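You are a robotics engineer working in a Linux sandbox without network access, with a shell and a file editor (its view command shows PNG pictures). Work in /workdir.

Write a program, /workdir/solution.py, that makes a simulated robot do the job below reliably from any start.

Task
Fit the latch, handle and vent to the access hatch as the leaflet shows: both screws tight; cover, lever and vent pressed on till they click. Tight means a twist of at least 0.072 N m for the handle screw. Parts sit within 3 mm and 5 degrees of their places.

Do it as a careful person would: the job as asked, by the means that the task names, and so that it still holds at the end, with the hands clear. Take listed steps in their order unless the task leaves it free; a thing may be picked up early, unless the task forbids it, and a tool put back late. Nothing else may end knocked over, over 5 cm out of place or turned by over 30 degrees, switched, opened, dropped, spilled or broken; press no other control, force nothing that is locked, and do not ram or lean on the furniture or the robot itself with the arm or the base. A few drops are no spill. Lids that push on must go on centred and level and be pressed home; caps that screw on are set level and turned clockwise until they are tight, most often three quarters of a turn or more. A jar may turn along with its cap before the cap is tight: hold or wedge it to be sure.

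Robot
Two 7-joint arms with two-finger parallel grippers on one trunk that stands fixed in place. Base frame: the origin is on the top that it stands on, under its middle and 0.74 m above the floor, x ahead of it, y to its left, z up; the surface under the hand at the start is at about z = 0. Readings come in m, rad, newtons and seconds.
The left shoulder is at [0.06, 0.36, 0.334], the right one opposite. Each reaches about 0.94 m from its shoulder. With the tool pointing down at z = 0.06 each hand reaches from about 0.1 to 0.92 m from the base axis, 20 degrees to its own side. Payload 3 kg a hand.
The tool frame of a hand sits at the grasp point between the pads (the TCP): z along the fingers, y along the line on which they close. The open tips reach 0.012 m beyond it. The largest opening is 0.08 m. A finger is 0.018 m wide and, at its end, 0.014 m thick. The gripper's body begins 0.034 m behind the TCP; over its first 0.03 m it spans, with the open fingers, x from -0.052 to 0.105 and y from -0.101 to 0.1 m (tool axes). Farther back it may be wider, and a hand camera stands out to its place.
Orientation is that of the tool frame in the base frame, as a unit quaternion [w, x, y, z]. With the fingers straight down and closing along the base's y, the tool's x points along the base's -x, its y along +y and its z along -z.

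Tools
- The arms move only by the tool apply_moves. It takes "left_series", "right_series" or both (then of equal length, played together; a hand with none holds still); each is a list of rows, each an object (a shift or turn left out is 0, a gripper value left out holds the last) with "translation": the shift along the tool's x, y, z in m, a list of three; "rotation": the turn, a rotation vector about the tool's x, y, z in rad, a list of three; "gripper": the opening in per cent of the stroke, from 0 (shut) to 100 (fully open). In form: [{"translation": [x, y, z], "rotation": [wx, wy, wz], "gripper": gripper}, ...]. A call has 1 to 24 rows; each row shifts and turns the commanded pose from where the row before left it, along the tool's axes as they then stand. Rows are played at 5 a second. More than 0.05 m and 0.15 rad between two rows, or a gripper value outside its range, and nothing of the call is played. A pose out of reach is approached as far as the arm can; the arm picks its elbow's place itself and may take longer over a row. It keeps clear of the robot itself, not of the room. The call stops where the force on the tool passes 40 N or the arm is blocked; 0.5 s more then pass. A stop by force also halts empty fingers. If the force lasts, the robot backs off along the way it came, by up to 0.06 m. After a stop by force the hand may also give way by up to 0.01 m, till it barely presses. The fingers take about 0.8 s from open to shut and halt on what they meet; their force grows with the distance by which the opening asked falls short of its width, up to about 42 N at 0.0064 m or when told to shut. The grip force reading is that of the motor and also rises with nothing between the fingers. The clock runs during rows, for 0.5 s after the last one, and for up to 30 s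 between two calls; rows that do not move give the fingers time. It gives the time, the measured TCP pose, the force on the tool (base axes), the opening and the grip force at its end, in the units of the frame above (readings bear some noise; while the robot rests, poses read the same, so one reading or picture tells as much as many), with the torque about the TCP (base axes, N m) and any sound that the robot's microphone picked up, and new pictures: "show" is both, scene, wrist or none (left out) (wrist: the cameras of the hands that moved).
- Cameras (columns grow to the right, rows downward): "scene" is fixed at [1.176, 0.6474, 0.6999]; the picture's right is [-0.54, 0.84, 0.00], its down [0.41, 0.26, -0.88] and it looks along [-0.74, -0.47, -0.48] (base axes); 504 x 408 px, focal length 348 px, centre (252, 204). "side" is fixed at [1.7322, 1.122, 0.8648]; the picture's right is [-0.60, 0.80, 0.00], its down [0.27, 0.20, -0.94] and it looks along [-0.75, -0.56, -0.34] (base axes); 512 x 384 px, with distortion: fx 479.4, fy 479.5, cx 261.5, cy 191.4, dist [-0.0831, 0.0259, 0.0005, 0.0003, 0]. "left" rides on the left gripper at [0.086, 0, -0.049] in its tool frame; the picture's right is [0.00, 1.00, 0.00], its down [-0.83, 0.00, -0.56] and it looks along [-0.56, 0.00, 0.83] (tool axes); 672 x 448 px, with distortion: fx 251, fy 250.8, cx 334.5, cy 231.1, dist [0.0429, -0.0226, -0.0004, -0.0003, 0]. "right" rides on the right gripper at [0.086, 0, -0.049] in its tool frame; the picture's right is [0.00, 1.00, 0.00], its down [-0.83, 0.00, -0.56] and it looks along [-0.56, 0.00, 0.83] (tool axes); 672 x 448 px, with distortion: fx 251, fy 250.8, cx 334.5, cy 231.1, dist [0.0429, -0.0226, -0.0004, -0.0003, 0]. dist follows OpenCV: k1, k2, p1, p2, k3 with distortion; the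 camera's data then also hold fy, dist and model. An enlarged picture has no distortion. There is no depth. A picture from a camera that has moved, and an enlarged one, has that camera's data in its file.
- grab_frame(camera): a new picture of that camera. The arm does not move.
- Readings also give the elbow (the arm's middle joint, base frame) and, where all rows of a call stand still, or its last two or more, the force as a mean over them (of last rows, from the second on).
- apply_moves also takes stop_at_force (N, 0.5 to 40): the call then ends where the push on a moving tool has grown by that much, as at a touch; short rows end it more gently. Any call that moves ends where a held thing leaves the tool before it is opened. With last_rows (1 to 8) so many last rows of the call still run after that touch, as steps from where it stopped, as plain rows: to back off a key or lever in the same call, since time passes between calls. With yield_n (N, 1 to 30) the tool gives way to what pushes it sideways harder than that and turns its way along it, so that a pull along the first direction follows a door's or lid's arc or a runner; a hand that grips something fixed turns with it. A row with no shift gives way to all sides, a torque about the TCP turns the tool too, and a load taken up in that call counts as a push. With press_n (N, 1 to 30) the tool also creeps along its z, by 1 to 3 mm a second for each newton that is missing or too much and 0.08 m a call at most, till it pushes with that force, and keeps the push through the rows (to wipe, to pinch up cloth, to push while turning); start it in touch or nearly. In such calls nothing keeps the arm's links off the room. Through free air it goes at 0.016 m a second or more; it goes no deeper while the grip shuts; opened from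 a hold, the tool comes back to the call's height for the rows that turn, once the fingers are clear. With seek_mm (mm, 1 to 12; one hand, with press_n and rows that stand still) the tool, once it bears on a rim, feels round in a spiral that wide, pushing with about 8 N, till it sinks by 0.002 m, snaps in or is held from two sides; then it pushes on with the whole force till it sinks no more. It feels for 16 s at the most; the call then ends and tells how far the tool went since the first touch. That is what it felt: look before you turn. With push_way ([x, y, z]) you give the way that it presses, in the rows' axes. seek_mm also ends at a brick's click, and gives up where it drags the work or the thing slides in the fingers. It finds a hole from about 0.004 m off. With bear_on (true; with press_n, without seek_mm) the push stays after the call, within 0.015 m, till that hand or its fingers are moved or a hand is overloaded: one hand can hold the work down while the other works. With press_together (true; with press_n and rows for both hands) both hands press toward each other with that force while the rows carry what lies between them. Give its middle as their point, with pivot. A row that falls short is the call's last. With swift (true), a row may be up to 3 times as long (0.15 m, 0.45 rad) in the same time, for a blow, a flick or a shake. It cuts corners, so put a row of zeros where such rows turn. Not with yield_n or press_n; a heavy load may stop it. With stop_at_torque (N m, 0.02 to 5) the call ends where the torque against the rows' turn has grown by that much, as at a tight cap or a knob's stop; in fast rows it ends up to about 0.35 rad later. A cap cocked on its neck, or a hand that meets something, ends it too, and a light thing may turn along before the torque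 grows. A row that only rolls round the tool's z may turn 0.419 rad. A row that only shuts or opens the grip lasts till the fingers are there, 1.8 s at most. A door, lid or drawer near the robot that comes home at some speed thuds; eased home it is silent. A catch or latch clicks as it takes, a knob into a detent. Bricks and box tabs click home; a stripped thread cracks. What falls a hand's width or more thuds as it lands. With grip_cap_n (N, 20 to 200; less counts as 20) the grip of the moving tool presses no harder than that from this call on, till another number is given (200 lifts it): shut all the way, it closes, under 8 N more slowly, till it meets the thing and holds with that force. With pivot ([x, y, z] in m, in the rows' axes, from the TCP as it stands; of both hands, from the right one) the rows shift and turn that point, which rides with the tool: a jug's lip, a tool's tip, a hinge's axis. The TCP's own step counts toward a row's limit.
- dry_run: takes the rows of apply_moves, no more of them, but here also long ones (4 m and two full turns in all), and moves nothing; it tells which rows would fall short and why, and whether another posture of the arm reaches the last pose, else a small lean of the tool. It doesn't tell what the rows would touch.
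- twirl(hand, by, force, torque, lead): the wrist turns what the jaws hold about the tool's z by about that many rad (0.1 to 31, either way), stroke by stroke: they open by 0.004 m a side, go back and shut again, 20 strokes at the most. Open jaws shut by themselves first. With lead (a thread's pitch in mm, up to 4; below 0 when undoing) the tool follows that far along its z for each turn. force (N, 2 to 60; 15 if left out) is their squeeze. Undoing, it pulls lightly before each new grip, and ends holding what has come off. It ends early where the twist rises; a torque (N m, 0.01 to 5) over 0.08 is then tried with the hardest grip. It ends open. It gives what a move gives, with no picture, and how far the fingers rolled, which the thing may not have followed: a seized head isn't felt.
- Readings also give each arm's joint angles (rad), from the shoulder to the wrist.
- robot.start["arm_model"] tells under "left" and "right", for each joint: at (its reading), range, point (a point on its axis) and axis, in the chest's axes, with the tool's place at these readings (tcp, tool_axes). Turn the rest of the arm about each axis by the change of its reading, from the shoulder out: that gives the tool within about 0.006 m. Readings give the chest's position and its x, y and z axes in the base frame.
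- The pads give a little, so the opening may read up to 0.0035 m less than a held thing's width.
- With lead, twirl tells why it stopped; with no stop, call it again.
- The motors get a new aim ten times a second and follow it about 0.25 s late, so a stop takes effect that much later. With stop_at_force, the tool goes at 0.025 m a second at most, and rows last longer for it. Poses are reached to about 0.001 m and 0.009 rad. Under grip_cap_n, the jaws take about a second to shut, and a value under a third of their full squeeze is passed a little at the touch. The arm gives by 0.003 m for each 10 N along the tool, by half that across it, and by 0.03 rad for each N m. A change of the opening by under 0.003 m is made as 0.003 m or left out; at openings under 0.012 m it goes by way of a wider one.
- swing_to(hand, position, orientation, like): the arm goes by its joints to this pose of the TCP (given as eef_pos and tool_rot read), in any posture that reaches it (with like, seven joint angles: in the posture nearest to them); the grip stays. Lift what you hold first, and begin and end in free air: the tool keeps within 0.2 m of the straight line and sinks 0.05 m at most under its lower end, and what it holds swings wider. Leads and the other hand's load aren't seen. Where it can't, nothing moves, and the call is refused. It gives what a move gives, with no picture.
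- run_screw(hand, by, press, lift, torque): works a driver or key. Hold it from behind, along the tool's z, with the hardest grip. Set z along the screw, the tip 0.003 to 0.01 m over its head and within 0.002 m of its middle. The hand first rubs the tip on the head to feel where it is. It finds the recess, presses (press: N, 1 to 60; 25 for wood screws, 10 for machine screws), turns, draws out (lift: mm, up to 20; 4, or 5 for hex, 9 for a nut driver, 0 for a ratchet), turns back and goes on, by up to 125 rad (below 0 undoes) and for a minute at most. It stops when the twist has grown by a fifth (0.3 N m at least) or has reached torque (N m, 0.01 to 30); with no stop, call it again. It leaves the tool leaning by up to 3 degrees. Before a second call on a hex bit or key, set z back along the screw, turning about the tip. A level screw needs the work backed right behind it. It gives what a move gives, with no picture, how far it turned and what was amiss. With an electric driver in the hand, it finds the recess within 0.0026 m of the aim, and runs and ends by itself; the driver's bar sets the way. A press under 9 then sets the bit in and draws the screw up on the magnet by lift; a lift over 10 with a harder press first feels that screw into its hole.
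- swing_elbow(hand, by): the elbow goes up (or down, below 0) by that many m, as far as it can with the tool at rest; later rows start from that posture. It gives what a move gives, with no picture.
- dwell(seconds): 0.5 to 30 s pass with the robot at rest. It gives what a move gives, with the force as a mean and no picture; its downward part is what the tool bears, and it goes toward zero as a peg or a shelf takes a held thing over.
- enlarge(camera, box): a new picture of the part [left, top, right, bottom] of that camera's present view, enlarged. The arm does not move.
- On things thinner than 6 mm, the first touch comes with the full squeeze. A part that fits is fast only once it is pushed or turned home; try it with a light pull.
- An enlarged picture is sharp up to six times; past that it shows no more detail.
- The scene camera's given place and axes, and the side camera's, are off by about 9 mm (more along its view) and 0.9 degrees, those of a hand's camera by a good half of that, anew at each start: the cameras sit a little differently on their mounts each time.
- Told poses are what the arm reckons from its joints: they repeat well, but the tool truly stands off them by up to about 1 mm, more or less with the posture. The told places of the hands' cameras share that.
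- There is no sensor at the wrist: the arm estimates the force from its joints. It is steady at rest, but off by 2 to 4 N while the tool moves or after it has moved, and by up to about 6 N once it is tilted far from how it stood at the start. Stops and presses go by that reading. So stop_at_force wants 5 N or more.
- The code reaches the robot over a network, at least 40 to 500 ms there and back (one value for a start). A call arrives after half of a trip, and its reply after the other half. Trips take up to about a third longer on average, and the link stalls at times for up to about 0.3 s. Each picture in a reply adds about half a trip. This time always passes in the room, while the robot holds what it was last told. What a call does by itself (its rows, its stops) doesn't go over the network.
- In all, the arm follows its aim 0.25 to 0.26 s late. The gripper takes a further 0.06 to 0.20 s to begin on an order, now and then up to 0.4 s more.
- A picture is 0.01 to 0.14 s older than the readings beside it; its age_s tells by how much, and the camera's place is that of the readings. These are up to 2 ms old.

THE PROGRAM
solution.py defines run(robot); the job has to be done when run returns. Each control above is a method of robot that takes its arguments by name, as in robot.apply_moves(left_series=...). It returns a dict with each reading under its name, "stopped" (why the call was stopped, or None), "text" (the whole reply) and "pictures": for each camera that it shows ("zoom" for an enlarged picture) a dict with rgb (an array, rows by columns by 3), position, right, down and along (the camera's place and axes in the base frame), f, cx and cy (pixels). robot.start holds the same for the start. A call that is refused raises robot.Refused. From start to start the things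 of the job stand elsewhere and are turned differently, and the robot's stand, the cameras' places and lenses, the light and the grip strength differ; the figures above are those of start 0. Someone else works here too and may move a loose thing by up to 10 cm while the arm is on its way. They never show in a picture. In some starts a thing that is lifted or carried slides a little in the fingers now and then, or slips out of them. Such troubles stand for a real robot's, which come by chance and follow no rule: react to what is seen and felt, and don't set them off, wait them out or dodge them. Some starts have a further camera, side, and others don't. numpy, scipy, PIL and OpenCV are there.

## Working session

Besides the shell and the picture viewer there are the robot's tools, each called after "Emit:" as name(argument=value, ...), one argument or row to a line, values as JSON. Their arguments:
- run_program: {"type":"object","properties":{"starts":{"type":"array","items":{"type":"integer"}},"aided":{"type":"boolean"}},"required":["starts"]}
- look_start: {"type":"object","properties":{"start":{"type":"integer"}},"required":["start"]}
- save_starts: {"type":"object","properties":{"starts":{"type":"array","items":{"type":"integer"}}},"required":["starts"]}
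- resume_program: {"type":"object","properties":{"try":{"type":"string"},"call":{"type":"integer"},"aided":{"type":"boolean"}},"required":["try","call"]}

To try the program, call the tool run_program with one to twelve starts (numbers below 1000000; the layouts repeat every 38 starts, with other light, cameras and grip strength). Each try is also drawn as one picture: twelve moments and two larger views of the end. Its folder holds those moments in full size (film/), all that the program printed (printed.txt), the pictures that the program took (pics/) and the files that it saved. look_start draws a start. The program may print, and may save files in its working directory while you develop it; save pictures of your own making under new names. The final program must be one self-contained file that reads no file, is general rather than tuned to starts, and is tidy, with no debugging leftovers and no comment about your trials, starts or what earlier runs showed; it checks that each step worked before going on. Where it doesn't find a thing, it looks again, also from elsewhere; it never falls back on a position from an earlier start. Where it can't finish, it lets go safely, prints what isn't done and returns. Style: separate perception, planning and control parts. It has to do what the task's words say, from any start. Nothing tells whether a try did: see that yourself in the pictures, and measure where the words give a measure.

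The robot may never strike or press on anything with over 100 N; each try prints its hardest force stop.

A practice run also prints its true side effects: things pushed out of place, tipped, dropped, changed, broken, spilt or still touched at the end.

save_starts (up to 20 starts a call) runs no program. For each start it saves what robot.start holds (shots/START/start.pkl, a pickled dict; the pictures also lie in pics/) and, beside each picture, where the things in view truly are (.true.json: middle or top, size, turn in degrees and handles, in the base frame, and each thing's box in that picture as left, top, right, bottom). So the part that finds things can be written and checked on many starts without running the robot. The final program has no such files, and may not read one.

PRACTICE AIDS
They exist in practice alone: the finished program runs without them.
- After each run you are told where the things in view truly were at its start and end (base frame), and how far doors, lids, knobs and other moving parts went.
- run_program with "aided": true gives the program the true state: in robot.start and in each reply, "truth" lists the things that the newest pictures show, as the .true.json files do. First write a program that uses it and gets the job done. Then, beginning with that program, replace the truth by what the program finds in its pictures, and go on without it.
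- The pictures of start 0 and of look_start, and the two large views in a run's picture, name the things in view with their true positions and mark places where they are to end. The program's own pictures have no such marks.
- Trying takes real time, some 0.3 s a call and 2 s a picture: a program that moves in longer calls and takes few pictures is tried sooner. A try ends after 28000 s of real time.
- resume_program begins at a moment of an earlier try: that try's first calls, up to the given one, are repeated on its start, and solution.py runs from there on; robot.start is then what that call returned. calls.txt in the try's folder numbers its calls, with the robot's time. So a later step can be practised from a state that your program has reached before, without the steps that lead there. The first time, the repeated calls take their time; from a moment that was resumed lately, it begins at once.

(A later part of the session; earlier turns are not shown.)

```bash
cd /workdir; cat src/j_job.py
```

```text
# ======================================================================================
# The job
# ======================================================================================

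# How many millimetres short of home a part may be, and how many degrees askew: once it has entered
# its seat and only has to be pushed on, and when it is fitted. A screw is fitted when it stands in its hole.
ENTERED = {LATCH: (35, 7), SPINDLE: (5, 7), CASSETTE: (11, 25), PLATE: (1.5, 4), SCREW: (9, 12),
           COVER: (5, 7), LEVER: (12, 7), VENT: (8, 10)}
FITTED = {**ENTERED, LATCH: (1.5, 5), CASSETTE: (2.5, 8), COVER: (1.5, 3), LEVER: (2, 4), VENT: (1.5, 3)}
SCREWED_DOWN = {SCREW: (1.8, 12)}


class Job:
    ATTEMPTS = 7
    SNAP_FORCES = (20, 32)
    SCREW_TORQUE = 0.12
    # How many millimetres aside a part is aimed, try by try.
    AIMS = np.array([(0, 0), (0, 0), (0.9, 0), (-0.9, 0), (0, 0.9), (0, -0.9), (1.3, 1.3), (-1.3, -1.3), (1.3, -1.3), (-1.3, 1.3)])
    # For the parts that the fingertips press: the height to press at, and the opening to do it with.
    PRESSED = {CASSETTE: (11.5 * MM, 17 * MM), COVER: (14.8 * MM, 30 * MM), VENT: (20.7 * MM, 20 * MM)}

    def __init__(self, robot):
        self.robot, self.world = robot, World()
        self.hands = [Hand(robot, side, self.world) for side in ("left", "right")]
        self.hand = self.sight = self.handling = None

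    def steps(self):
        fitting = [(f"fit the {part.name}", functools.partial(self.fit, part)) for part in self.world.parts]
        cover = [part.kind for part in self.world.parts].index(COVER)
        return [("find the hatch and the parts", self.get_ready), *fitting[:cover],
                ("tighten the screws", self.tighten_screws), *fitting[cover:]]

    def get_ready(self):
        world = self.world
        world.bench = look_for_bench(self.hands)
        world.driver.pose = world.bench @ DRIVER_IN_HOLDER
        poses = [world.bench @ frame((x, y, 0.25), downward(0)) for x in (0, 0.25, 0.5) for y in (0, 0.1, 0.2)]
        idle, self.hand = sorted(self.hands[::-1], key=lambda hand: sum(len(hand.arm.postures(pose)) > 0 for pose in poses))
        idle.go(plan_rest(idle))
        self.sight = Sight(self.hand)
        self.handling = Handling(self.hand, self.sight)
        self.sight.survey()

    # Fitting a part

    def fit(self, part):
        kind, pose = part.kind, self.look_at_seat(part)
        is_there = self.sits(part, pose, ENTERED)
        if kind in (COVER, LEVER, VENT) and (kind is LEVER or part.presses > 1) and not self.has_snapped():
            is_there = False
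        if not is_there and not any(self.deliver(part) for _ in range(3)):
            raise Trouble(f"the {part.name} can't be turned the right way")
        if kind is LATCH:
            self.push_latch(part)
        elif kind in (COVER, VENT) or kind is CASSETTE and is_there and not self.sits(part, pose, FITTED):
            self.press(part)
        self.check(part)

    def has_snapped(self):
        return "snap" in self.world.sounds or "click" in self.world.sounds

    def sits(self, part, pose, limits):
        """Whether a part at that pose is in its seat, within the limits."""
        if pose is None:
            return False
        aside, out, angle = misfit(self.world, part, pose)
        return aside < 2.2 * MM and out < limits[part.kind][0] * MM and angle < limits[part.kind][1] * DEG

    def look_at_seat(self, part):
        """The pose of a part that may be at its seat, if it is seen there."""
        if part.taken_from is None or self.handling.held is part or part.pose is not None and not is_near_seat(self.world, part):
            return None
        pose = self.sight.inspect(part)
        part.pose = part.pose if pose is None else pose
        return pose

    def deliver(self, part):
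        """Brings a part to its seat and lets go. Tells whether it can stay, as the lever may need another grip."""
        hand, reach = self.hand, self.handling.fetch(part)
        self.world.sounds, part.presses = "", 0
        self.insert(part, reach)
        can_stay = part.kind is not LEVER or holds_neck(inverse(hand.load[1])) and self.sits(part, hand.pose @ hand.load[1], ENTERED)
        if can_stay and part.kind is LEVER:
            self.snap_on(self.world.hatch.pose @ part.seat.home @ inverse(hand.load[1]))
        self.handling.let_go(reach.opening, [inverse(reach.tool) @ pose for pose in reach.out])
        return can_stay

    def align(self, part):
        """Measures the part in the fingers, and the seat from the same place."""
        world = self.world
        seat = apply(release_pose(world, part), part.kind.corners).mean(0)
        size = (-0.035, 0.035) if part.kind is SCREW else (-0.055, 0.055)
        self.sight.measure_load(part)
        picture = self.hand.zoom(level_points(frame(seat * (1, 1, 0)), size, size, HATCH_TOP))
        self.sight.refit_hatch([picture], seat, anchor_of(world, part))

    def insert(self, part, reach):
        """Brings the held part into its seat. After a miss it looks again and aims a little aside."""
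        hand, world, planned = self.hand, self.world, self.hand.load[1]
        goal = inverse(world.hatch.pose) @ reach.tool @ planned
        way = world.hatch.pose[:3, :3] @ part.seat.way
        across = axes_from(way, EY if abs(way[2]) else EZ)[:, :2] * MM

        def tool_at(offset):
            if has_shifted(part.kind, planned, hand.load[1], 4 * MM):
                raise Trouble(f"the {part.name} has slid in the fingers")
            return moved(world.hatch.pose @ goal @ inverse(hand.load[1]), offset)

        hand.go(*reach.over[::-1], reach.tool, *reach.out, without=[part])
        self.align(part)
        hand.glide(tool_at(-way))
        for aside in self.AIMS @ across.T:
            self.align(part)
            start, end, held = tool_at(aside - way), tool_at(aside), hand.load[1]
            hand.glide(start)
            is_in = hand.feel_along(end, step=3 * MM) < 1.5 * MM or self.sits(part, hand.pose @ held, ENTERED)
            if is_in and part.kind is SCREW:
                # A screw that misses its hole swings in the fingers without any force to speak of.
                hand.glide(start, step=4 * MM)
                self.sight.measure_load(part)
                is_in = not has_shifted(SCREW, held, hand.load[1], 3 * MM) and hand.feel_along(end, step=3 * MM) < 1.5 * MM
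            if is_in:
                return
            hand.glide(start, step=8 * MM)
        raise Trouble(f"the {part.name} does not go into its seat")

    def push_latch(self, latch):
        """Pushes the latch home by its faceplate, with a finger on either side of the bolt."""
        hand, world = self.hand, self.world
        home = world.hatch.pose @ latch.seat.home
        out = max((inverse(home) @ latch.pose)[1, 3], 0) + 8 * MM
        hand.set_opening(24 * MM)
        ends = [home @ frame((0, 69 * MM, 13.5 * MM), downward(yaw)) for yaw in (90 * DEG, -90 * DEG)]
        paths = [[moved(end, home[:3, 1] * out + EZ * 0.05), moved(end, home[:3, 1] * out), end] for end in ends]
        above, before, end = hand.go_to_any(cheapest(hand.space(without=[latch]), hand.joints, [(0, p) for p in paths], 2))
        if hand.feel_along(before) < 2 * MM:
            hand.feel_along(end, step=3 * MM)
            latch.pose = home
        hand.glide(before, above)

    def snap_on(self, tool):
        """Pushes down past a pose of the tool, harder each time, till a part is heard to snap on."""
        for force in self.SNAP_FORCES:
            self.hand.glide(moved(tool, -EZ * 20 * MM), step=1.2 * MM, stop_at_force=force)
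            if self.has_snapped():
                break
        self.hand.glide(self.hand.pose)

    def press(self, part):
        """Presses a part down with the fingertips, one of them on its highest side."""
        hand, world = self.hand, self.world
        height, opening = self.PRESSED[part.kind]
        top = world.hatch.pose @ part.seat.home @ shift(z=height + Grasps.TIP)
        hand.set_opening(opening)
        tools = [frame(place_of(top), downward(yaw_of(top) + yaw)) for yaw in np.arange(12) * 30 * DEG]
        room = hand.space(without=[part]).hand_gaps(tools)
        options = [(10 * abs(tool[:3, 0] @ part.pose[:3, 2]), [moved(tool, EZ * 0.05), tool])
                   for tool, gap in zip(tools, room) if gap > 0.5 * MM]
        above, tool = hand.go_to_any(cheapest(hand.space(without=[part]), hand.joints, options, 3))
        part.presses += 1
        if part.kind is CASSETTE:
            hand.feel_along(tool, step=2 * MM)
        elif hand.feel_along(moved(tool, EZ * 2 * MM)) < 12 * MM:
            self.snap_on(tool)
        hand.glide(above)
        part.pose = seated_like(world, part, part.pose)

    def check(self, part):
        """Looks whether the part is at home in its seat."""
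        pose = self.sight.inspect(part)
        if pose is None:
            raise Trouble(f"the {part.name} is not at its seat")
        part.pose = pose
        if not self.sits(part, pose, FITTED):
            aside, out, angle = misfit(self.world, part, pose)
            raise Trouble(f"the {part.name} is {aside / MM:.1f} mm beside its seat, {out / MM:.1f} mm out of it "
                          f"and {angle / DEG:.0f} degrees askew")
        if part.kind in (COVER, LEVER, VENT) and not self.has_snapped():
            raise Trouble(f"the {part.name} was not heard to snap on")
        part.pose, part.fitted = pose if part.kind is SCREW else seated_like(self.world, part, pose), True

    # The screws

    def tighten_screws(self):
        """Drives each screw home, puts the driver back, and looks whether the heads are down."""
        screws = [part for part in self.world.parts if part.kind is SCREW]
        for screw in screws:
            if not screw.fitted:
                self.fit(screw)
        for screw in screws:
            screw.is_tight = screw.is_tight or any(self.drive(screw) for _ in range(3))
        self.return_driver()
        for screw in screws:
            pose = self.look_at_seat(screw)
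            screw.fitted, screw.is_tight = self.sits(screw, pose, ENTERED), screw.is_tight and self.sits(screw, pose, SCREWED_DOWN)
        if not all(screw.is_tight for screw in screws):
            raise Trouble("a screw is not tight")

    def take_driver(self):
        hand, driver = self.hand, self.world.driver
        upright = self.world.bench @ DRIVER_IN_HOLDER
        points = apply(upright, DRIVER.corners)
        pictures = self.sight.views(points[points[:, 2] > 0.08], 0.22, 45 * DEG, 2, without=[driver])
        fit = self.sight.match(driver, pictures, [upright @ turn(EZ, yaw * DEG) for yaw in range(-80, 81, 20)],
                               spread(2, 2, 0.5, 2, 2, 8), 4 * MM, 2)
        if fit.score < 0.55:
            raise Trouble("the driver is not in its holder")
        driver.pose = fit.pose
        from_behind = grasps_of(DRIVER).poses[:, 2, 2] < -0.999
        transfer = best_transfer(Access(hand, DRIVER, driver.pose, 20 * MM, [driver], -0.08 * EZ, wanted=from_behind))
        if not transfer:
            raise Trouble("the hand can't get at the driver")
        self.handling.take(driver, transfer[1])

    def drive(self, screw):
        """Sets the bit over a screw and runs it in. Tells whether the twist rose with the head down."""
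        hand, world, driver = self.hand, self.world, self.world.driver
        if self.handling.held is not driver:
            self.take_driver()

        def tool_at(yaw, height):
            return flat(*apply(screw.pose, SCREW_TOP) + EZ * height, yaw) @ inverse(hand.load[1])

        head, solids = apply(screw.pose, SCREW.corners), world.solids([screw])
        options = []
        for yaw in np.arange(12) * 30 * DEG:
            poses = [tool_at(yaw, 0.04), tool_at(yaw, -0.015)]
            if hand.space().hand_gaps(poses).min() > 15 * MM:
                options.append((3 * hidden(head, place_of(poses[1] @ hand.told_mount), solids).mean(), poses))
        above = hand.go_to_any(cheapest(hand.space(), hand.joints, options, 3))[0]
        yaw = yaw_of(above @ hand.load[1])
        for height in (25 * MM, 14 * MM):
            self.sight.measure_load(driver)
            hand.glide(tool_at(yaw, height))
            if not self.sight.glance(screw, spread(1.5, 1.5, 0.3, 1, 1, 0)):
                hand.glide(above)
                return False
        hand.glide(tool_at(yaw, 5 * MM))
        reply = hand.read(self.robot.run_screw(hand=hand.side, by=120, press=10, lift=4, torque=self.SCREW_TORQUE))
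        hand.aim, head_down = hand.pose, apply(world.hatch.pose @ screw.seat.home, SCREW_TOP)
        is_down = place_of(hand.pose @ hand.load[1])[2] < head_down[2] - 1.5 * MM
        hand.glide(moved(hand.pose, EZ * 0.045))
        if "twist has grown" in (reply["stopped"] or "") and is_down:
            screw.pose = seated_like(world, screw, screw.pose)
            return True
        return False

    def return_driver(self):
        hand, world, driver = self.hand, self.world, self.world.driver
        if self.handling.held is not driver:
            return
        self.sight.measure_load(driver)
        transfer = plan_leaving(hand, driver, world.bench @ DRIVER_IN_HOLDER, -0.072 * EZ)
        if not transfer:
            raise Trouble("the driver can't be got to its holder")
        reach = transfer[1]
        hand.go(*reach.over[::-1], reach.tool, *reach.out, without=[driver])
        for x, y in 2 * MM * self.AIMS:
            self.sight.measure_load(driver)
            tool = world.bench @ shift(x, y) @ DRIVER_IN_HOLDER @ inverse(hand.load[1])
            hand.glide(moved(tool, EZ * 0.072))
            if hand.feel_along(tool) < 4 * MM:
                return self.handling.let_go(reach.opening, [inverse(reach.tool) @ pose for pose in reach.out])
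            hand.glide(moved(tool, EZ * 0.075))
        raise Trouble("the driver does not go into its holder")

    # Going on after trouble

    def recover(self, attempt):
        """Gets the hand clear and brings what is known up to date, more thoroughly every other time."""
        hand, handling = self.hand, self.handling
        if handling is None:
            return
        handling.note_drop()
        hand.get_clear()
        if self.world.is_surveyed:
            self.sight.locate_hatch()
            if attempt % 2 and handling.held is None:
                self.sight.review()
            elif attempt % 2 and handling.held is not self.world.driver:
                handling.empty_hand()

    def insist(self, name, step):
        self.world.sounds = ""
        for attempt in range(self.ATTEMPTS):
            try:
                if attempt:
                    self.recover(attempt - 1)
                step()
                return True
            except (Trouble, self.robot.Refused) as trouble:
                print(f"Trouble while trying to {name}: {trouble}.")
        return False

    def withdraw(self):
        """Leaves the hand empty and clear of everything."""
        hand, handling = self.hand, self.handling
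        if handling is not None:
            handling.note_drop()
            hand.get_clear()
            if handling.held is self.world.driver:
                self.return_driver()
            elif handling.held is not None:
                handling.empty_hand()
            hand.get_clear()

    def run(self):
        steps = self.steps()
        while steps and self.insist(*steps[0]):
            steps.pop(0)
        self.insist("get the hand clear", self.withdraw)
        print("Not done: " + ", ".join(name for name, _ in steps) + "." if steps else "Done.")


def run(robot):
    Job(robot).run()
```

```bash
cd /workdir; cat src/e_planning.py src/f_choices.py
```

```text
# ======================================================================================
# Planning: clearance and routes
# ======================================================================================

class Trouble(Exception):
    """A step did not work as it was planned."""


class Unreachable(Trouble):
    """The arm has no way to where it is wanted."""


class Thing:
    """A part with its last known pose, which is None while it is lost or held."""

    def __init__(self, name, kind, pose=None, seat=None):
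        self.name, self.kind, self.pose, self.seat = name, kind, pose, seat
        self.fitted = False
        self.is_tight = False
        self.presses = 0
        self.taken_from = None
        self.last_place = None

    @property
    def middle(self):
        return apply(self.pose, self.kind.middle)


class World:
    """What is known about the room."""

    MAST = (False, shift(-0.03, 0, 0.5), np.array([0.11, 0.07, 0.5]))
    UNSEEN = (False, shift(0.85, 0, 0), np.array([0.65, 1.2, 0.37]))
    BENCH_TOP = np.array([[-0.2, -0.1], [0.57, 0.27]])

    def __init__(self):
        self.bench = None
        self.is_surveyed = False
        self.hatch, self.driver = Thing("hatch", HATCH), Thing("driver", DRIVER)
        self.parts = [Thing(seat.name, seat.kind, seat=seat) for seat in SEATS]
        self.things = [self.hatch, self.driver, *self.parts]
        self.arms = {}
        self.sounds = ""

    def riders(self):
        """The parts that are in or on the hatch."""
        return [part for part in self.parts if part.fitted or part.pose is not None
                and is_inside(False, np.array([0.125, 0.095, 0.2]), apply(inverse(self.hatch.pose), part.middle))]

    def loose(self):
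        return [part for part in self.parts if part.pose is not None and not part.fitted]

    def move_hatch(self, pose):
        for part in self.riders():
            part.pose = pose @ inverse(self.hatch.pose) @ part.pose
        self.hatch.pose = pose

    def shapes(self, without=()):
        """The holders and the things, each with its pose."""
        fixed = [] if self.bench is None else [(HOLDERS, self.bench), (LEAFLET, self.bench)]
        return fixed + [(t.kind.shape, t.pose) for t in self.things if t.pose is not None and t not in without]

    def solids(self, without=()):
        return [solid for shape, pose in self.shapes(without) for solid in shape.placed(pose)]

    def obstacles(self, side, without=()):
        fixed = [self.UNSEEN] if self.bench is None else SURROUNDINGS.placed(self.bench)
        if self.bench is not None and not self.is_surveyed:
            fixed.append((True, self.bench, np.array([0.06, 0.06, 0.24])))
        others = [solid for other, solids in self.arms.items() if other != side for solid in solids]
        return Solids(fixed + [self.MAST] + others + self.solids(without))

    def overhang(self, points):
        """How far points lie beyond the edge of the bench."""
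        local = apply(inverse(self.bench), points)[..., :2]
        return np.maximum(self.BENCH_TOP[0] - local, local - self.BENCH_TOP[1]).max(-1)


class Solids:
    """Boxes and cylinders, with the distances of other things from them."""

    def __init__(self, placed):
        self.round, self.poses, self.halves = (np.array(column) for column in zip(*placed))
        self.spans = self.extents(slice(None), self.poses[:, :3, :3])

    def distances(self, points):
        axes = self.poses[:, :3, :3]
        local = points @ np.hstack(list(axes)) - np.einsum("oj,oji->oi", self.poses[:, :3, 3], axes).ravel()
        local = np.abs(local).reshape(points.shape[:-1] + (-1, 3))
        local[..., self.round, 0] = np.hypot(local[..., self.round, 0], local[..., self.round, 1])
        local[..., self.round, 1] = 0
        beyond = local - self.halves
        return np.linalg.norm(np.maximum(beyond, 0), axis=-1) + np.minimum(beyond.max(-1), 0)

    def extents(self, index, axes):
        """How far solids reach along axes that are given in their own frames."""
        sizes = np.abs(axes) * self.halves[index, None]
        return sizes[..., 2] + np.where(self.round[index, None], np.hypot(sizes[..., 0], sizes[..., 1]),
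                                        sizes[..., 0] + sizes[..., 1])

    def lowest(self, poses):
        """The height of our lowest point, for each pose that we may be put in."""
        placed = np.asarray(poses)[:, None] @ self.poses
        return (placed[..., 2, 3] - self.extents(slice(None), placed[..., 2:3, :3])[..., 0]).min(1)

    def gaps(self, others, poses, far=0.03, enough=-np.inf):
        """For each pose of the other solids and each of these, at least how far it is from all of ours.

        A pose is not looked at further once one of its gaps is found to be under enough.
        """
        placed = np.asarray(poses)[:, None] @ others.poses
        centres, spans = placed[..., :3, 3], others.extents(slice(None), placed[..., :3, :3])
        gaps = np.full(placed.shape[:2], far)
        for o, pose in enumerate(self.poses):
            offsets = centres - pose[:3, 3]
            n, k = np.nonzero(np.all(np.abs(offsets) - spans - self.spans[o] < gaps[..., None], -1)
                              & (gaps.min(1, keepdims=True) >= enough))
            if not len(n):
                continue
            theirs, offset = placed[n, k, :3, :3].transpose(0, 2, 1) @ pose[:3, :3], offsets[n, k] @ pose[:3, :3]
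            apart = np.full(len(n), -np.inf)
            for axes_of in (self.face_axes, self.edge_axes):
                near = np.nonzero(apart < gaps[n, k])[0]
                if len(near):
                    axes = axes_of(theirs[near], offset[near])
                    along = np.abs(axes @ offset[near, :, None])[..., 0] - self.extents([o], axes)
                    along -= others.extents(k[near], axes @ theirs[near].transpose(0, 2, 1))
                    apart[near] = np.maximum(apart[near], along.max(1))
            gaps[n, k] = np.minimum(gaps[n, k], apart)
        return gaps

    @staticmethod
    def face_axes(theirs, offset):
        radial = unit(offset[:, None] * (1, 1, 0) + 1e-7)
        return np.concatenate([np.broadcast_to(np.eye(3), theirs.shape), theirs, radial], 1)

    @staticmethod
    def edge_axes(theirs, _):
        return unit(np.concatenate([theirs @ skew(axis) for axis in np.eye(3)], 1) + 1e-7)


@functools.lru_cache(maxsize=None)
def hand_solids(millimetres):
    return Solids(hand_shape(millimetres * MM).solids)


class Space:
    """The room that one arm has, with its fingers at some opening and maybe a load between them.

    A load is a kind and its pose in the tool frame.
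    """

    BODY_MARGIN = np.where(np.arange(len(hand_shape(0).solids)) < 8, 0, 2 * MM)
    ARM_MARGIN = 8 * MM
    FREE = 12 * MM
    CLUTTER = 56 * MM

    def __init__(self, world, arm, opening, load=None, without=()):
        self.world, self.arm, self.load = world, arm, load
        self.obstacles = world.obstacles(arm.side, without)
        self.hand = hand_solids(round(opening / MM))
        self.carried = None if load is None else Solids(load[0].shape.placed(load[1]))

    def hand_gaps(self, poses):
        return (self.obstacles.gaps(self.hand, poses) - self.BODY_MARGIN).min(1)

    def gaps(self, poses):
        """The clearance in free air, which begins above whatever may lie on the bench unnoticed."""
        gaps = np.minimum(self.hand_gaps(poses), self.hand.lowest(poses) - self.CLUTTER)
        if self.load is not None:
            gaps = np.min([gaps, self.obstacles.gaps(self.carried, poses).min(1), self.carried.lowest(poses) - self.CLUTTER], 0)
        return gaps

    def arm_gaps(self, joints):
        """The clearance of the links from the room, and of forearm and hand from the arm's own foot."""
        arm, links = self.arm, self.arm.links(joints)
        centres, tools = arm.spheres(links), links[:, 7] @ arm.tool
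        moving, lower, outer = arm.sphere_links >= 2, arm.sphere_links <= 2, arm.sphere_links >= 5
        room = self.obstacles.distances(centres[:, moving]).min(-1) - arm.radii[moving]
        own = (np.linalg.norm(centres[:, outer, None] - centres[:, None, arm.sphere_links <= 1], axis=-1)
               - arm.radii[outer, None] - arm.radii[arm.sphere_links <= 1])
        in_tool = (centres[:, lower] - tools[:, None, :3, 3]) @ tools[:, :3, :3]
        hand = self.hand.distances(in_tool).min(-1) - arm.radii[lower]
        return np.min([room.min(1), own.min((1, 2)), hand.min(1)], 0) - self.ARM_MARGIN

    def postures(self, *poses):
        """Postures at the first pose from which the arm can glide through the others, and their costs.

        In a glide the arm goes on to whichever posture is nearest.
        """
        later = None
        for index, pose in reversed(list(enumerate(poses))):
            joints = self.arm.postures(pose)
            costs = np.where(self.arm.slack(joints) > 0.1, self.arm.strain(joints), np.inf)
            if later is not None:
                distance, angle = difference(pose, poses[index + 1])
                nearest = np.linalg.norm(joints[:, None] - later[0], axis=-1).argmin(1)
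                is_smooth = np.abs(joints - later[0][nearest]).max(1) < 0.2 + 6 * distance + 1.5 * angle
                costs = np.maximum(costs, np.where(is_smooth, later[1][nearest], np.inf))
            good = np.nonzero(costs < np.inf)[0]
            if len(good):
                costs[good[self.arm_gaps(joints[good]) < 0]] = np.inf
            later = joints, costs
            if not np.any(costs < np.inf):
                break
        return joints[costs < np.inf], costs[costs < np.inf]

    def best_posture(self, now, *poses):
        """The best of these postures for an arm that comes from the given one, and its cost."""
        joints, costs = self.postures(*poses)
        if not len(joints):
            return None, np.inf
        costs = costs + 0.3 * np.abs(joints - now).max(1) + 0.1 * np.linalg.norm(joints - now, axis=1)
        return joints[np.argmin(costs)], costs.min()

    def lifted(self, pose, least=0.0):
        """The pose raised till the hand is in free air, or None."""
        poses = np.array([moved(pose, EZ * height) for height in np.arange(least, least + 0.24, 0.01)])
        free = np.nonzero(self.gaps(poses) > self.FREE + 4 * MM)[0]
        return poses[free[0]] if len(free) else None

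    def can_swing(self, a, b):
        shares = np.linspace(0, 1, 3 + int(np.abs(b - a).sum() / 0.06))
        joints = a + shares[:, None] * (b - a)
        tools = self.arm.links(joints)[:, 7] @ self.arm.tool
        places = tools[:, :3, 3]
        line = places[0] + shares[:, None] * (places[-1] - places[0])
        if np.linalg.norm(places - line, axis=1).max() > 0.16 or places[:, 2].min() < line[:, 2].min() - 0.04:
            return False
        if self.load is not None:
            overhang, leans = self.world.overhang(places), np.arccos(-tools[:, 2, 2].clip(-1, 1))
            if overhang.max() > max(overhang[[0, -1]].max() + 5 * MM, -0.04):
                return False
            if leans.max() > leans[[0, -1]].max() + 25 * DEG:
                return False
        for gaps, wanted in ((self.gaps(tools), self.FREE), (self.arm_gaps(joints), 0)):
            if gaps.min() < min(wanted, gaps[0] - 1 * MM):
                return False
        return True

    def stops_between(self, a, b, random):
        """Postures that a route may pass through, in ever wider batches."""
        ends = [self.arm.forward(a), self.arm.forward(b)]
        for wide in (0, 0, 0.5, 1, 1, 1.5, 1.5):
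            batch = []
            for share, height in itertools.product((0, 0.25, 0.5, 0.75, 1), (0.04, 0.12)):
                near = np.clip(a + share * (b - a) + random.normal(0, 0.5 * wide, 7), self.arm.low, self.arm.high)
                pose = self.arm.forward(near)
                pose[:3, 3] = blend(*ends, share)[:3, 3] + random.normal(0, 0.01 + 0.05 * wide, 3)
                pose[2, 3] = max(pose[2, 3], 0.05) + height * (1 + wide)
                pose = self.lifted(pose)
                joints = [] if pose is None else self.postures(pose)[0]
                if len(joints):
                    batch.append(joints[np.argmin(np.linalg.norm(joints - near, axis=1))])
            yield batch

    def route(self, a, b):
        """The postures to swing through from a to b, or None."""
        if self.can_swing(a, b):
            return [b]
        nodes, checked = [a, b], {(0, 1): False}
        for batch in self.stops_between(a, b, np.random.default_rng(1)):
            nodes += batch
            heights = np.array([self.arm.forward(node)[2, 3] for node in nodes])
            costs = 0.8 + 1.35 * np.abs(np.array(nodes)[:, None] - nodes).max(-1) + 2 * heights
            while True:
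                for edge, passable in checked.items():
                    costs[edge] = costs[edge] if passable else np.inf
                before = csgraph.dijkstra(costs, indices=0, return_predecessors=True)[1]
                if before[1] < 0:
                    break
                chain = [1]
                while chain[0]:
                    chain.insert(0, before[chain[0]])
                for i, j in zip(chain, chain[1:]):
                    if (i, j) not in checked:
                        checked[i, j] = self.can_swing(nodes[i], nodes[j])
                    if not checked[i, j]:
                        break
                else:
                    return [nodes[i] for i in chain[1:]]
        return None


# ======================================================================================
# Planning: views and grasps
# ======================================================================================

def downward(yaw, pitch=0.0):
    """The tool pointing down with its camera facing along yaw; pitch turns the camera downward."""
    return rotations(EZ, yaw) @ rotations(EY, pitch) @ np.diag([-1.0, 1.0, -1.0])


def cheapest(space, now, options, count=1, limit=12):
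    """Of options (cost, poses), so many of the best that the arm can reach, as (cost, poses, posture)."""
    found = []
    for cost, poses in sorted(options, key=lambda option: option[0]):
        if len(found) >= limit or len(found) >= count and cost >= found[count - 1][0]:
            break
        posture, strain = space.best_posture(now, *poses)
        if posture is not None:
            found = sorted([*found, (cost + strain, poses, posture)], key=lambda option: option[0])
    return found[:count]


def plan_views(hand, points, distance, slant, earlier=(), azimuth=None, without=()):
    """Tool poses that show the points well, and from another side than earlier eyes did."""
    space, solids, middle = hand.space(), hand.world.solids(without), points.mean(0)
    offset = place_of(hand.told_mount)
    options = []
    for around, lean, scale in itertools.product(np.arange(16) * math.pi / 8, (0, -14 * DEG, 14 * DEG), (1, 1.4, 1.9)):
        way = bearing(around, slant + lean)
        eye = middle + way * distance * scale
        cost = 5 * hidden(points, eye, solids).mean() + abs(lean) + 1.5 * (scale - 1)
        cost += sum(4 * max(0.0, 0.8 - angle_between(way, other - middle)) for other in earlier)
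        cost += 0 if azimuth is None else 2 * abs(wrap(around - azimuth))
        rotation = downward(around + math.pi, max(0.0, 26 * DEG - slant - lean) + min(0.0, 45 * DEG - slant - lean))
        pose = frame(eye - rotation @ offset, rotation)
        options.append((cost + 0.2 * difference(pose, hand.pose)[1], [pose]))
    free = space.gaps([poses[0] for _, poses in options]) > Space.FREE + 5 * MM
    return cheapest(space, hand.joints, itertools.compress(options, free), 4)


def plan_rest(hand):
    """A pose high over the arm's own foot, out of the other arm's way."""
    side = np.sign(hand.arm.shoulder[1])
    return frame(hand.arm.shoulder + (0.27, 0.14 * side, 0.17), downward(0.5 * side))


class Grasps:
    """Ways to hold a part: tool poses in its frame, the points pinched, the widths there and costs."""

    TIP = 12 * MM

    def __init__(self, rows):
        self.poses, self.points, self.widths, self.costs = (np.array(column) for column in zip(*rows))

    @classmethod
    def in_use(cls, hand):
        return cls([(inverse(hand.load[1]), np.zeros(3), hand.opening + 1 * MM, 0.0)])


@functools.lru_cache(maxsize=None)
def grasps_of(kind):
    """All the ways to hold a kind of part in which only the pads touch it."""
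    rows, own = [], Solids(kind.shape.solids)
    for rank, (point, axis, width, past) in enumerate(kind.pinches):
        spots = [(0, depth) for depth in np.linspace(3 * MM, Grasps.TIP - past, 7 if past < 9 * MM else 1)]
        spots += [(side * 4.5 * MM, depth * MM) for side in (-1, 1) for depth in (5, 8.4) if 0 < past < 9 * MM]
        poses, costs = [], []
        for sign, angle, (across, depth) in itertools.product((1, -1), np.arange(48) * 7.5 * DEG, spots):
            rotation = rotations(axis, angle) @ axes_from(np.cross(axis, EY if axis[0] == 1 else EX), sign * axis)
            shallow = (depth - 3 * MM) / max(Grasps.TIP - past - 3 * MM, 1 * MM)
            poses.append(frame(point - rotation @ (across, 0, depth), rotation))
            costs.append(0.15 * rank + 0.8 * shallow ** 2 + 40 * abs(across))
        gaps = own.gaps(hand_solids(round(width / MM + 3)), poses)
        clear = (gaps[:, 4:].min(1) > 1 * MM) & (gaps[:, :4].min(1) > 0.8 * MM)
        rows += [(poses[i], point, width, costs[i]) for i in np.nonzero(clear)[0]]
    return Grasps(rows)


Reach = collections.namedtuple("Reach", "cost grasp held opening tool out over is_nudged")


class Access:
    """The ways in which a hand can get at a part that is at some pose, to take it or to leave it there.

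    Empty, the hand comes from "out" or goes there; with the part it passes through "over".
    The part travels the given way for its last stretch. With a nudge, a turn about the vertical
    and a shift toward one finger, the hand stands off by so much and the closing fingers move the part.
    """

    def __init__(self, hand, kind, pose, play, without=(), way=-0.03 * EZ, grasps=None, wanted=True, nudge=(0, 0)):
        self.hand, self.kind, self.pose, self.way, self.without = hand, kind, pose, way, without
        self.grasps = grasps = grasps or grasps_of(kind)
        self.part, self.solved, self.is_nudged = Solids(kind.shape.placed(pose)), {}, any(nudge)
        copies = pose @ np.array(kind.symmetries)
        upward = np.einsum("ci,gij->gcj", copies[:, 2, :3], grasps.poses[:, :3, :3])
        lean, roll = np.arccos(-upward[..., 2].clip(-1, 1)), np.arcsin(np.abs(upward[..., 1]).clip(0, 1))
        possible = (lean < 62 * DEG) & (roll < (8 if kind.is_round else 40) * DEG) & np.reshape(wanted, (-1, 1))
        self.grasp, self.copy = np.nonzero(possible)
        self.costs = 0.6 * (lean[possible] / (30 * DEG)) ** 2 + 2 * roll[possible]
        self.tools = copies[self.copy] @ grasps.poses[self.grasp]
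        room = play + 2 * abs(nudge[1]) + min(2 * kind.radius, 0.06) * math.sin(abs(nudge[0]))
        self.openings = np.minimum(grasps.widths[self.grasp] + room, hand.FULL_OPENING)
        if self.is_nudged:
            points = np.einsum("nij,nj->ni", copies[self.copy, :3, :3], grasps.points[self.grasp]) + copies[self.copy, :3, 3]
            self.tools[:, :3, 3] -= points
            self.tools = turn(EZ, nudge[0]) @ self.tools
            self.tools[:, :3, 3] += points + unit(self.tools[:, :3, 1] * (1, 1, 0)) * nudge[1]
        self.obstacles = hand.world.obstacles(hand.side, without)
        for opening in set(self.openings):
            these = np.nonzero(self.openings == opening)[0]
            self.costs[these] += self.tightness(opening, self.tools[these])
        self.priors = np.full(len(grasps.costs), np.inf)
        np.minimum.at(self.priors, self.grasp, self.costs)
        self.usable = self.priors < np.inf

    def tightness(self, opening, tools):
        fingers = hand_solids(round(opening / MM))
        gaps = self.obstacles.gaps(fingers, tools, 8 * MM, 0.0) - Space.BODY_MARGIN
        tips, body = gaps[:, :4].min(1), gaps[:, 4:].min(1)
        free = (tips > 0.5 * MM) & (body > 0)
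        if self.is_nudged and free.any():
            free[free] = self.part.gaps(fingers, tools[free], 2 * MM).min(1) > 1.5 * MM
        return np.where(free, 0.4 * np.maximum(1 - tips / (2 * MM), 0) + 0.5 * np.maximum(1 - body / (6 * MM), 0), np.inf)

    def way_out(self, space, tool):
        """The poses by which the empty hand gets clear: straight up, or first back along the fingers."""
        for back in (0, 0.025, 0.045, 0.08):
            turning = tool @ shift(z=-back)
            poses = [blend(tool, turning, share) for share in np.linspace(0, 1, 7)[1:-1]]
            poses += [moved(turning, EZ * height) for height in np.arange(0, 0.25, 0.01)]
            gaps = np.minimum(space.hand_gaps(poses), self.part.gaps(space.hand, poses).min(1))
            free = np.nonzero(np.minimum(gaps, space.hand.lowest(poses) - Space.CLUTTER)[8:] > Space.FREE + 4 * MM)[0]
            if len(free) and gaps[:8 + free[0]].min() > 0:
                return [turning, poses[8 + free[0]]] if back else [poses[8 + free[0]]]
        return None

    def way_over(self, space, tool):
        """The poses by which the hand gets clear with the part. It may brush what the part lay against."""
        start = moved(tool, -self.way)
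        upright = self.way[2] < 0
        for back in (0, 0.025, 0.045, 0.08) if upright else (0,):
            lifted = tool if back else start
            turning = moved(lifted, EZ * 3 * MM) @ shift(z=-back) if back else start
            over = space.lifted(turning)
            if over is not None:
                poses = [blend(a, b, share) for a, b in ((tool, turning), (turning, over)) for share in np.arange(1, 9) / 8]
                brushing = self.obstacles.gaps(space.carried, [tool, *poses]).min(1)
                if space.hand_gaps(poses).min() > -0.5 * MM and brushing.min() > min(brushing[0], 0) - 2 * MM:
                    return [turning, over]
        return None

    def reach(self, row):
        hand, index, tool = self.hand, self.grasp[row], self.tools[row]
        empty = Space(hand.world, hand.arm, self.openings[row], None, self.without)
        held = inverse(self.kind.symmetries[self.copy[row]] @ self.grasps.poses[index])
        loaded = Space(hand.world, hand.arm, self.grasps.widths[index], (self.kind, held), self.without)
        if self.is_nudged:
            before, after = (self.obstacles.gaps(loaded.carried, [pose]).min() for pose in (self.pose @ inverse(held), tool))
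            if after < min(before, 0) - 1.5 * MM:
                return None
        if not len(empty.postures(tool)[0]):
            return None
        out = self.way_out(empty, tool)
        over = out and self.way_over(loaded, tool)
        if not over:
            return None
        cost = self.costs[row] + empty.best_posture(hand.joints, *out[::-1], tool, *over)[1]
        return Reach(cost, index, held, self.openings[row], tool, out, over, self.is_nudged) if cost < np.inf else None

    def solve(self, index):
        """The best reach with one of the grasps, or None."""
        if index not in self.solved:
            rows, best = np.nonzero((self.grasp == index) & (self.costs < np.inf))[0], None
            priors = self.costs[rows] + [0.3 * difference(self.tools[row], self.hand.pose)[1] for row in rows]
            for prior, row in sorted(zip(priors, rows)):
                if best is not None and prior >= best.cost:
                    break
                reach = self.reach(row)
                best = reach if best is None or reach and reach.cost < best.cost else best
            self.solved[index] = best
        return self.solved[index]


class Choice:
    """Accesses to several places as one. Each comes with the cost of choosing it."""

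    def __init__(self, options):
        self.options, self.grasps = options, options[0][1].grasps
        self.priors = np.min([cost + access.priors for cost, access in options], 0)
        self.usable = self.priors < np.inf

    def solve(self, index):
        reaches = [reach._replace(cost=reach.cost + cost) for cost, access in self.options
                   if access.usable[index] and (reach := access.solve(index))]
        return min(reaches, key=lambda reach: reach.cost, default=None)


def best_transfer(*accesses, patience=40):
    """The cost and the reaches of the best grasp that serves at all the places, or None."""
    grasps = accesses[0].grasps
    priors = grasps.costs + sum(access.priors for access in accesses)
    best, found = None, 0
    for _ in range(patience):
        index = np.argmin(priors)
        if priors[index] == np.inf or best is not None and (priors[index] > best[0] - 0.5 or found > 5):
            break
        reaches = list(itertools.takewhile(bool, (access.solve(index) for access in accesses)))
        alike = np.einsum("gij,ij->g", grasps.poses[:, :3, :3], grasps.poses[index, :3, :3]) > 2.9
        priors[alike] += 0.05 if len(reaches) == len(accesses) else 0.7
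        priors[index] = np.inf
        if len(reaches) == len(accesses):
            found += 1
            cost = grasps.costs[index] + sum(reach.cost for reach in reaches)
            best = (cost, *reaches) if best is None or cost < best[0] else best
    return best
```

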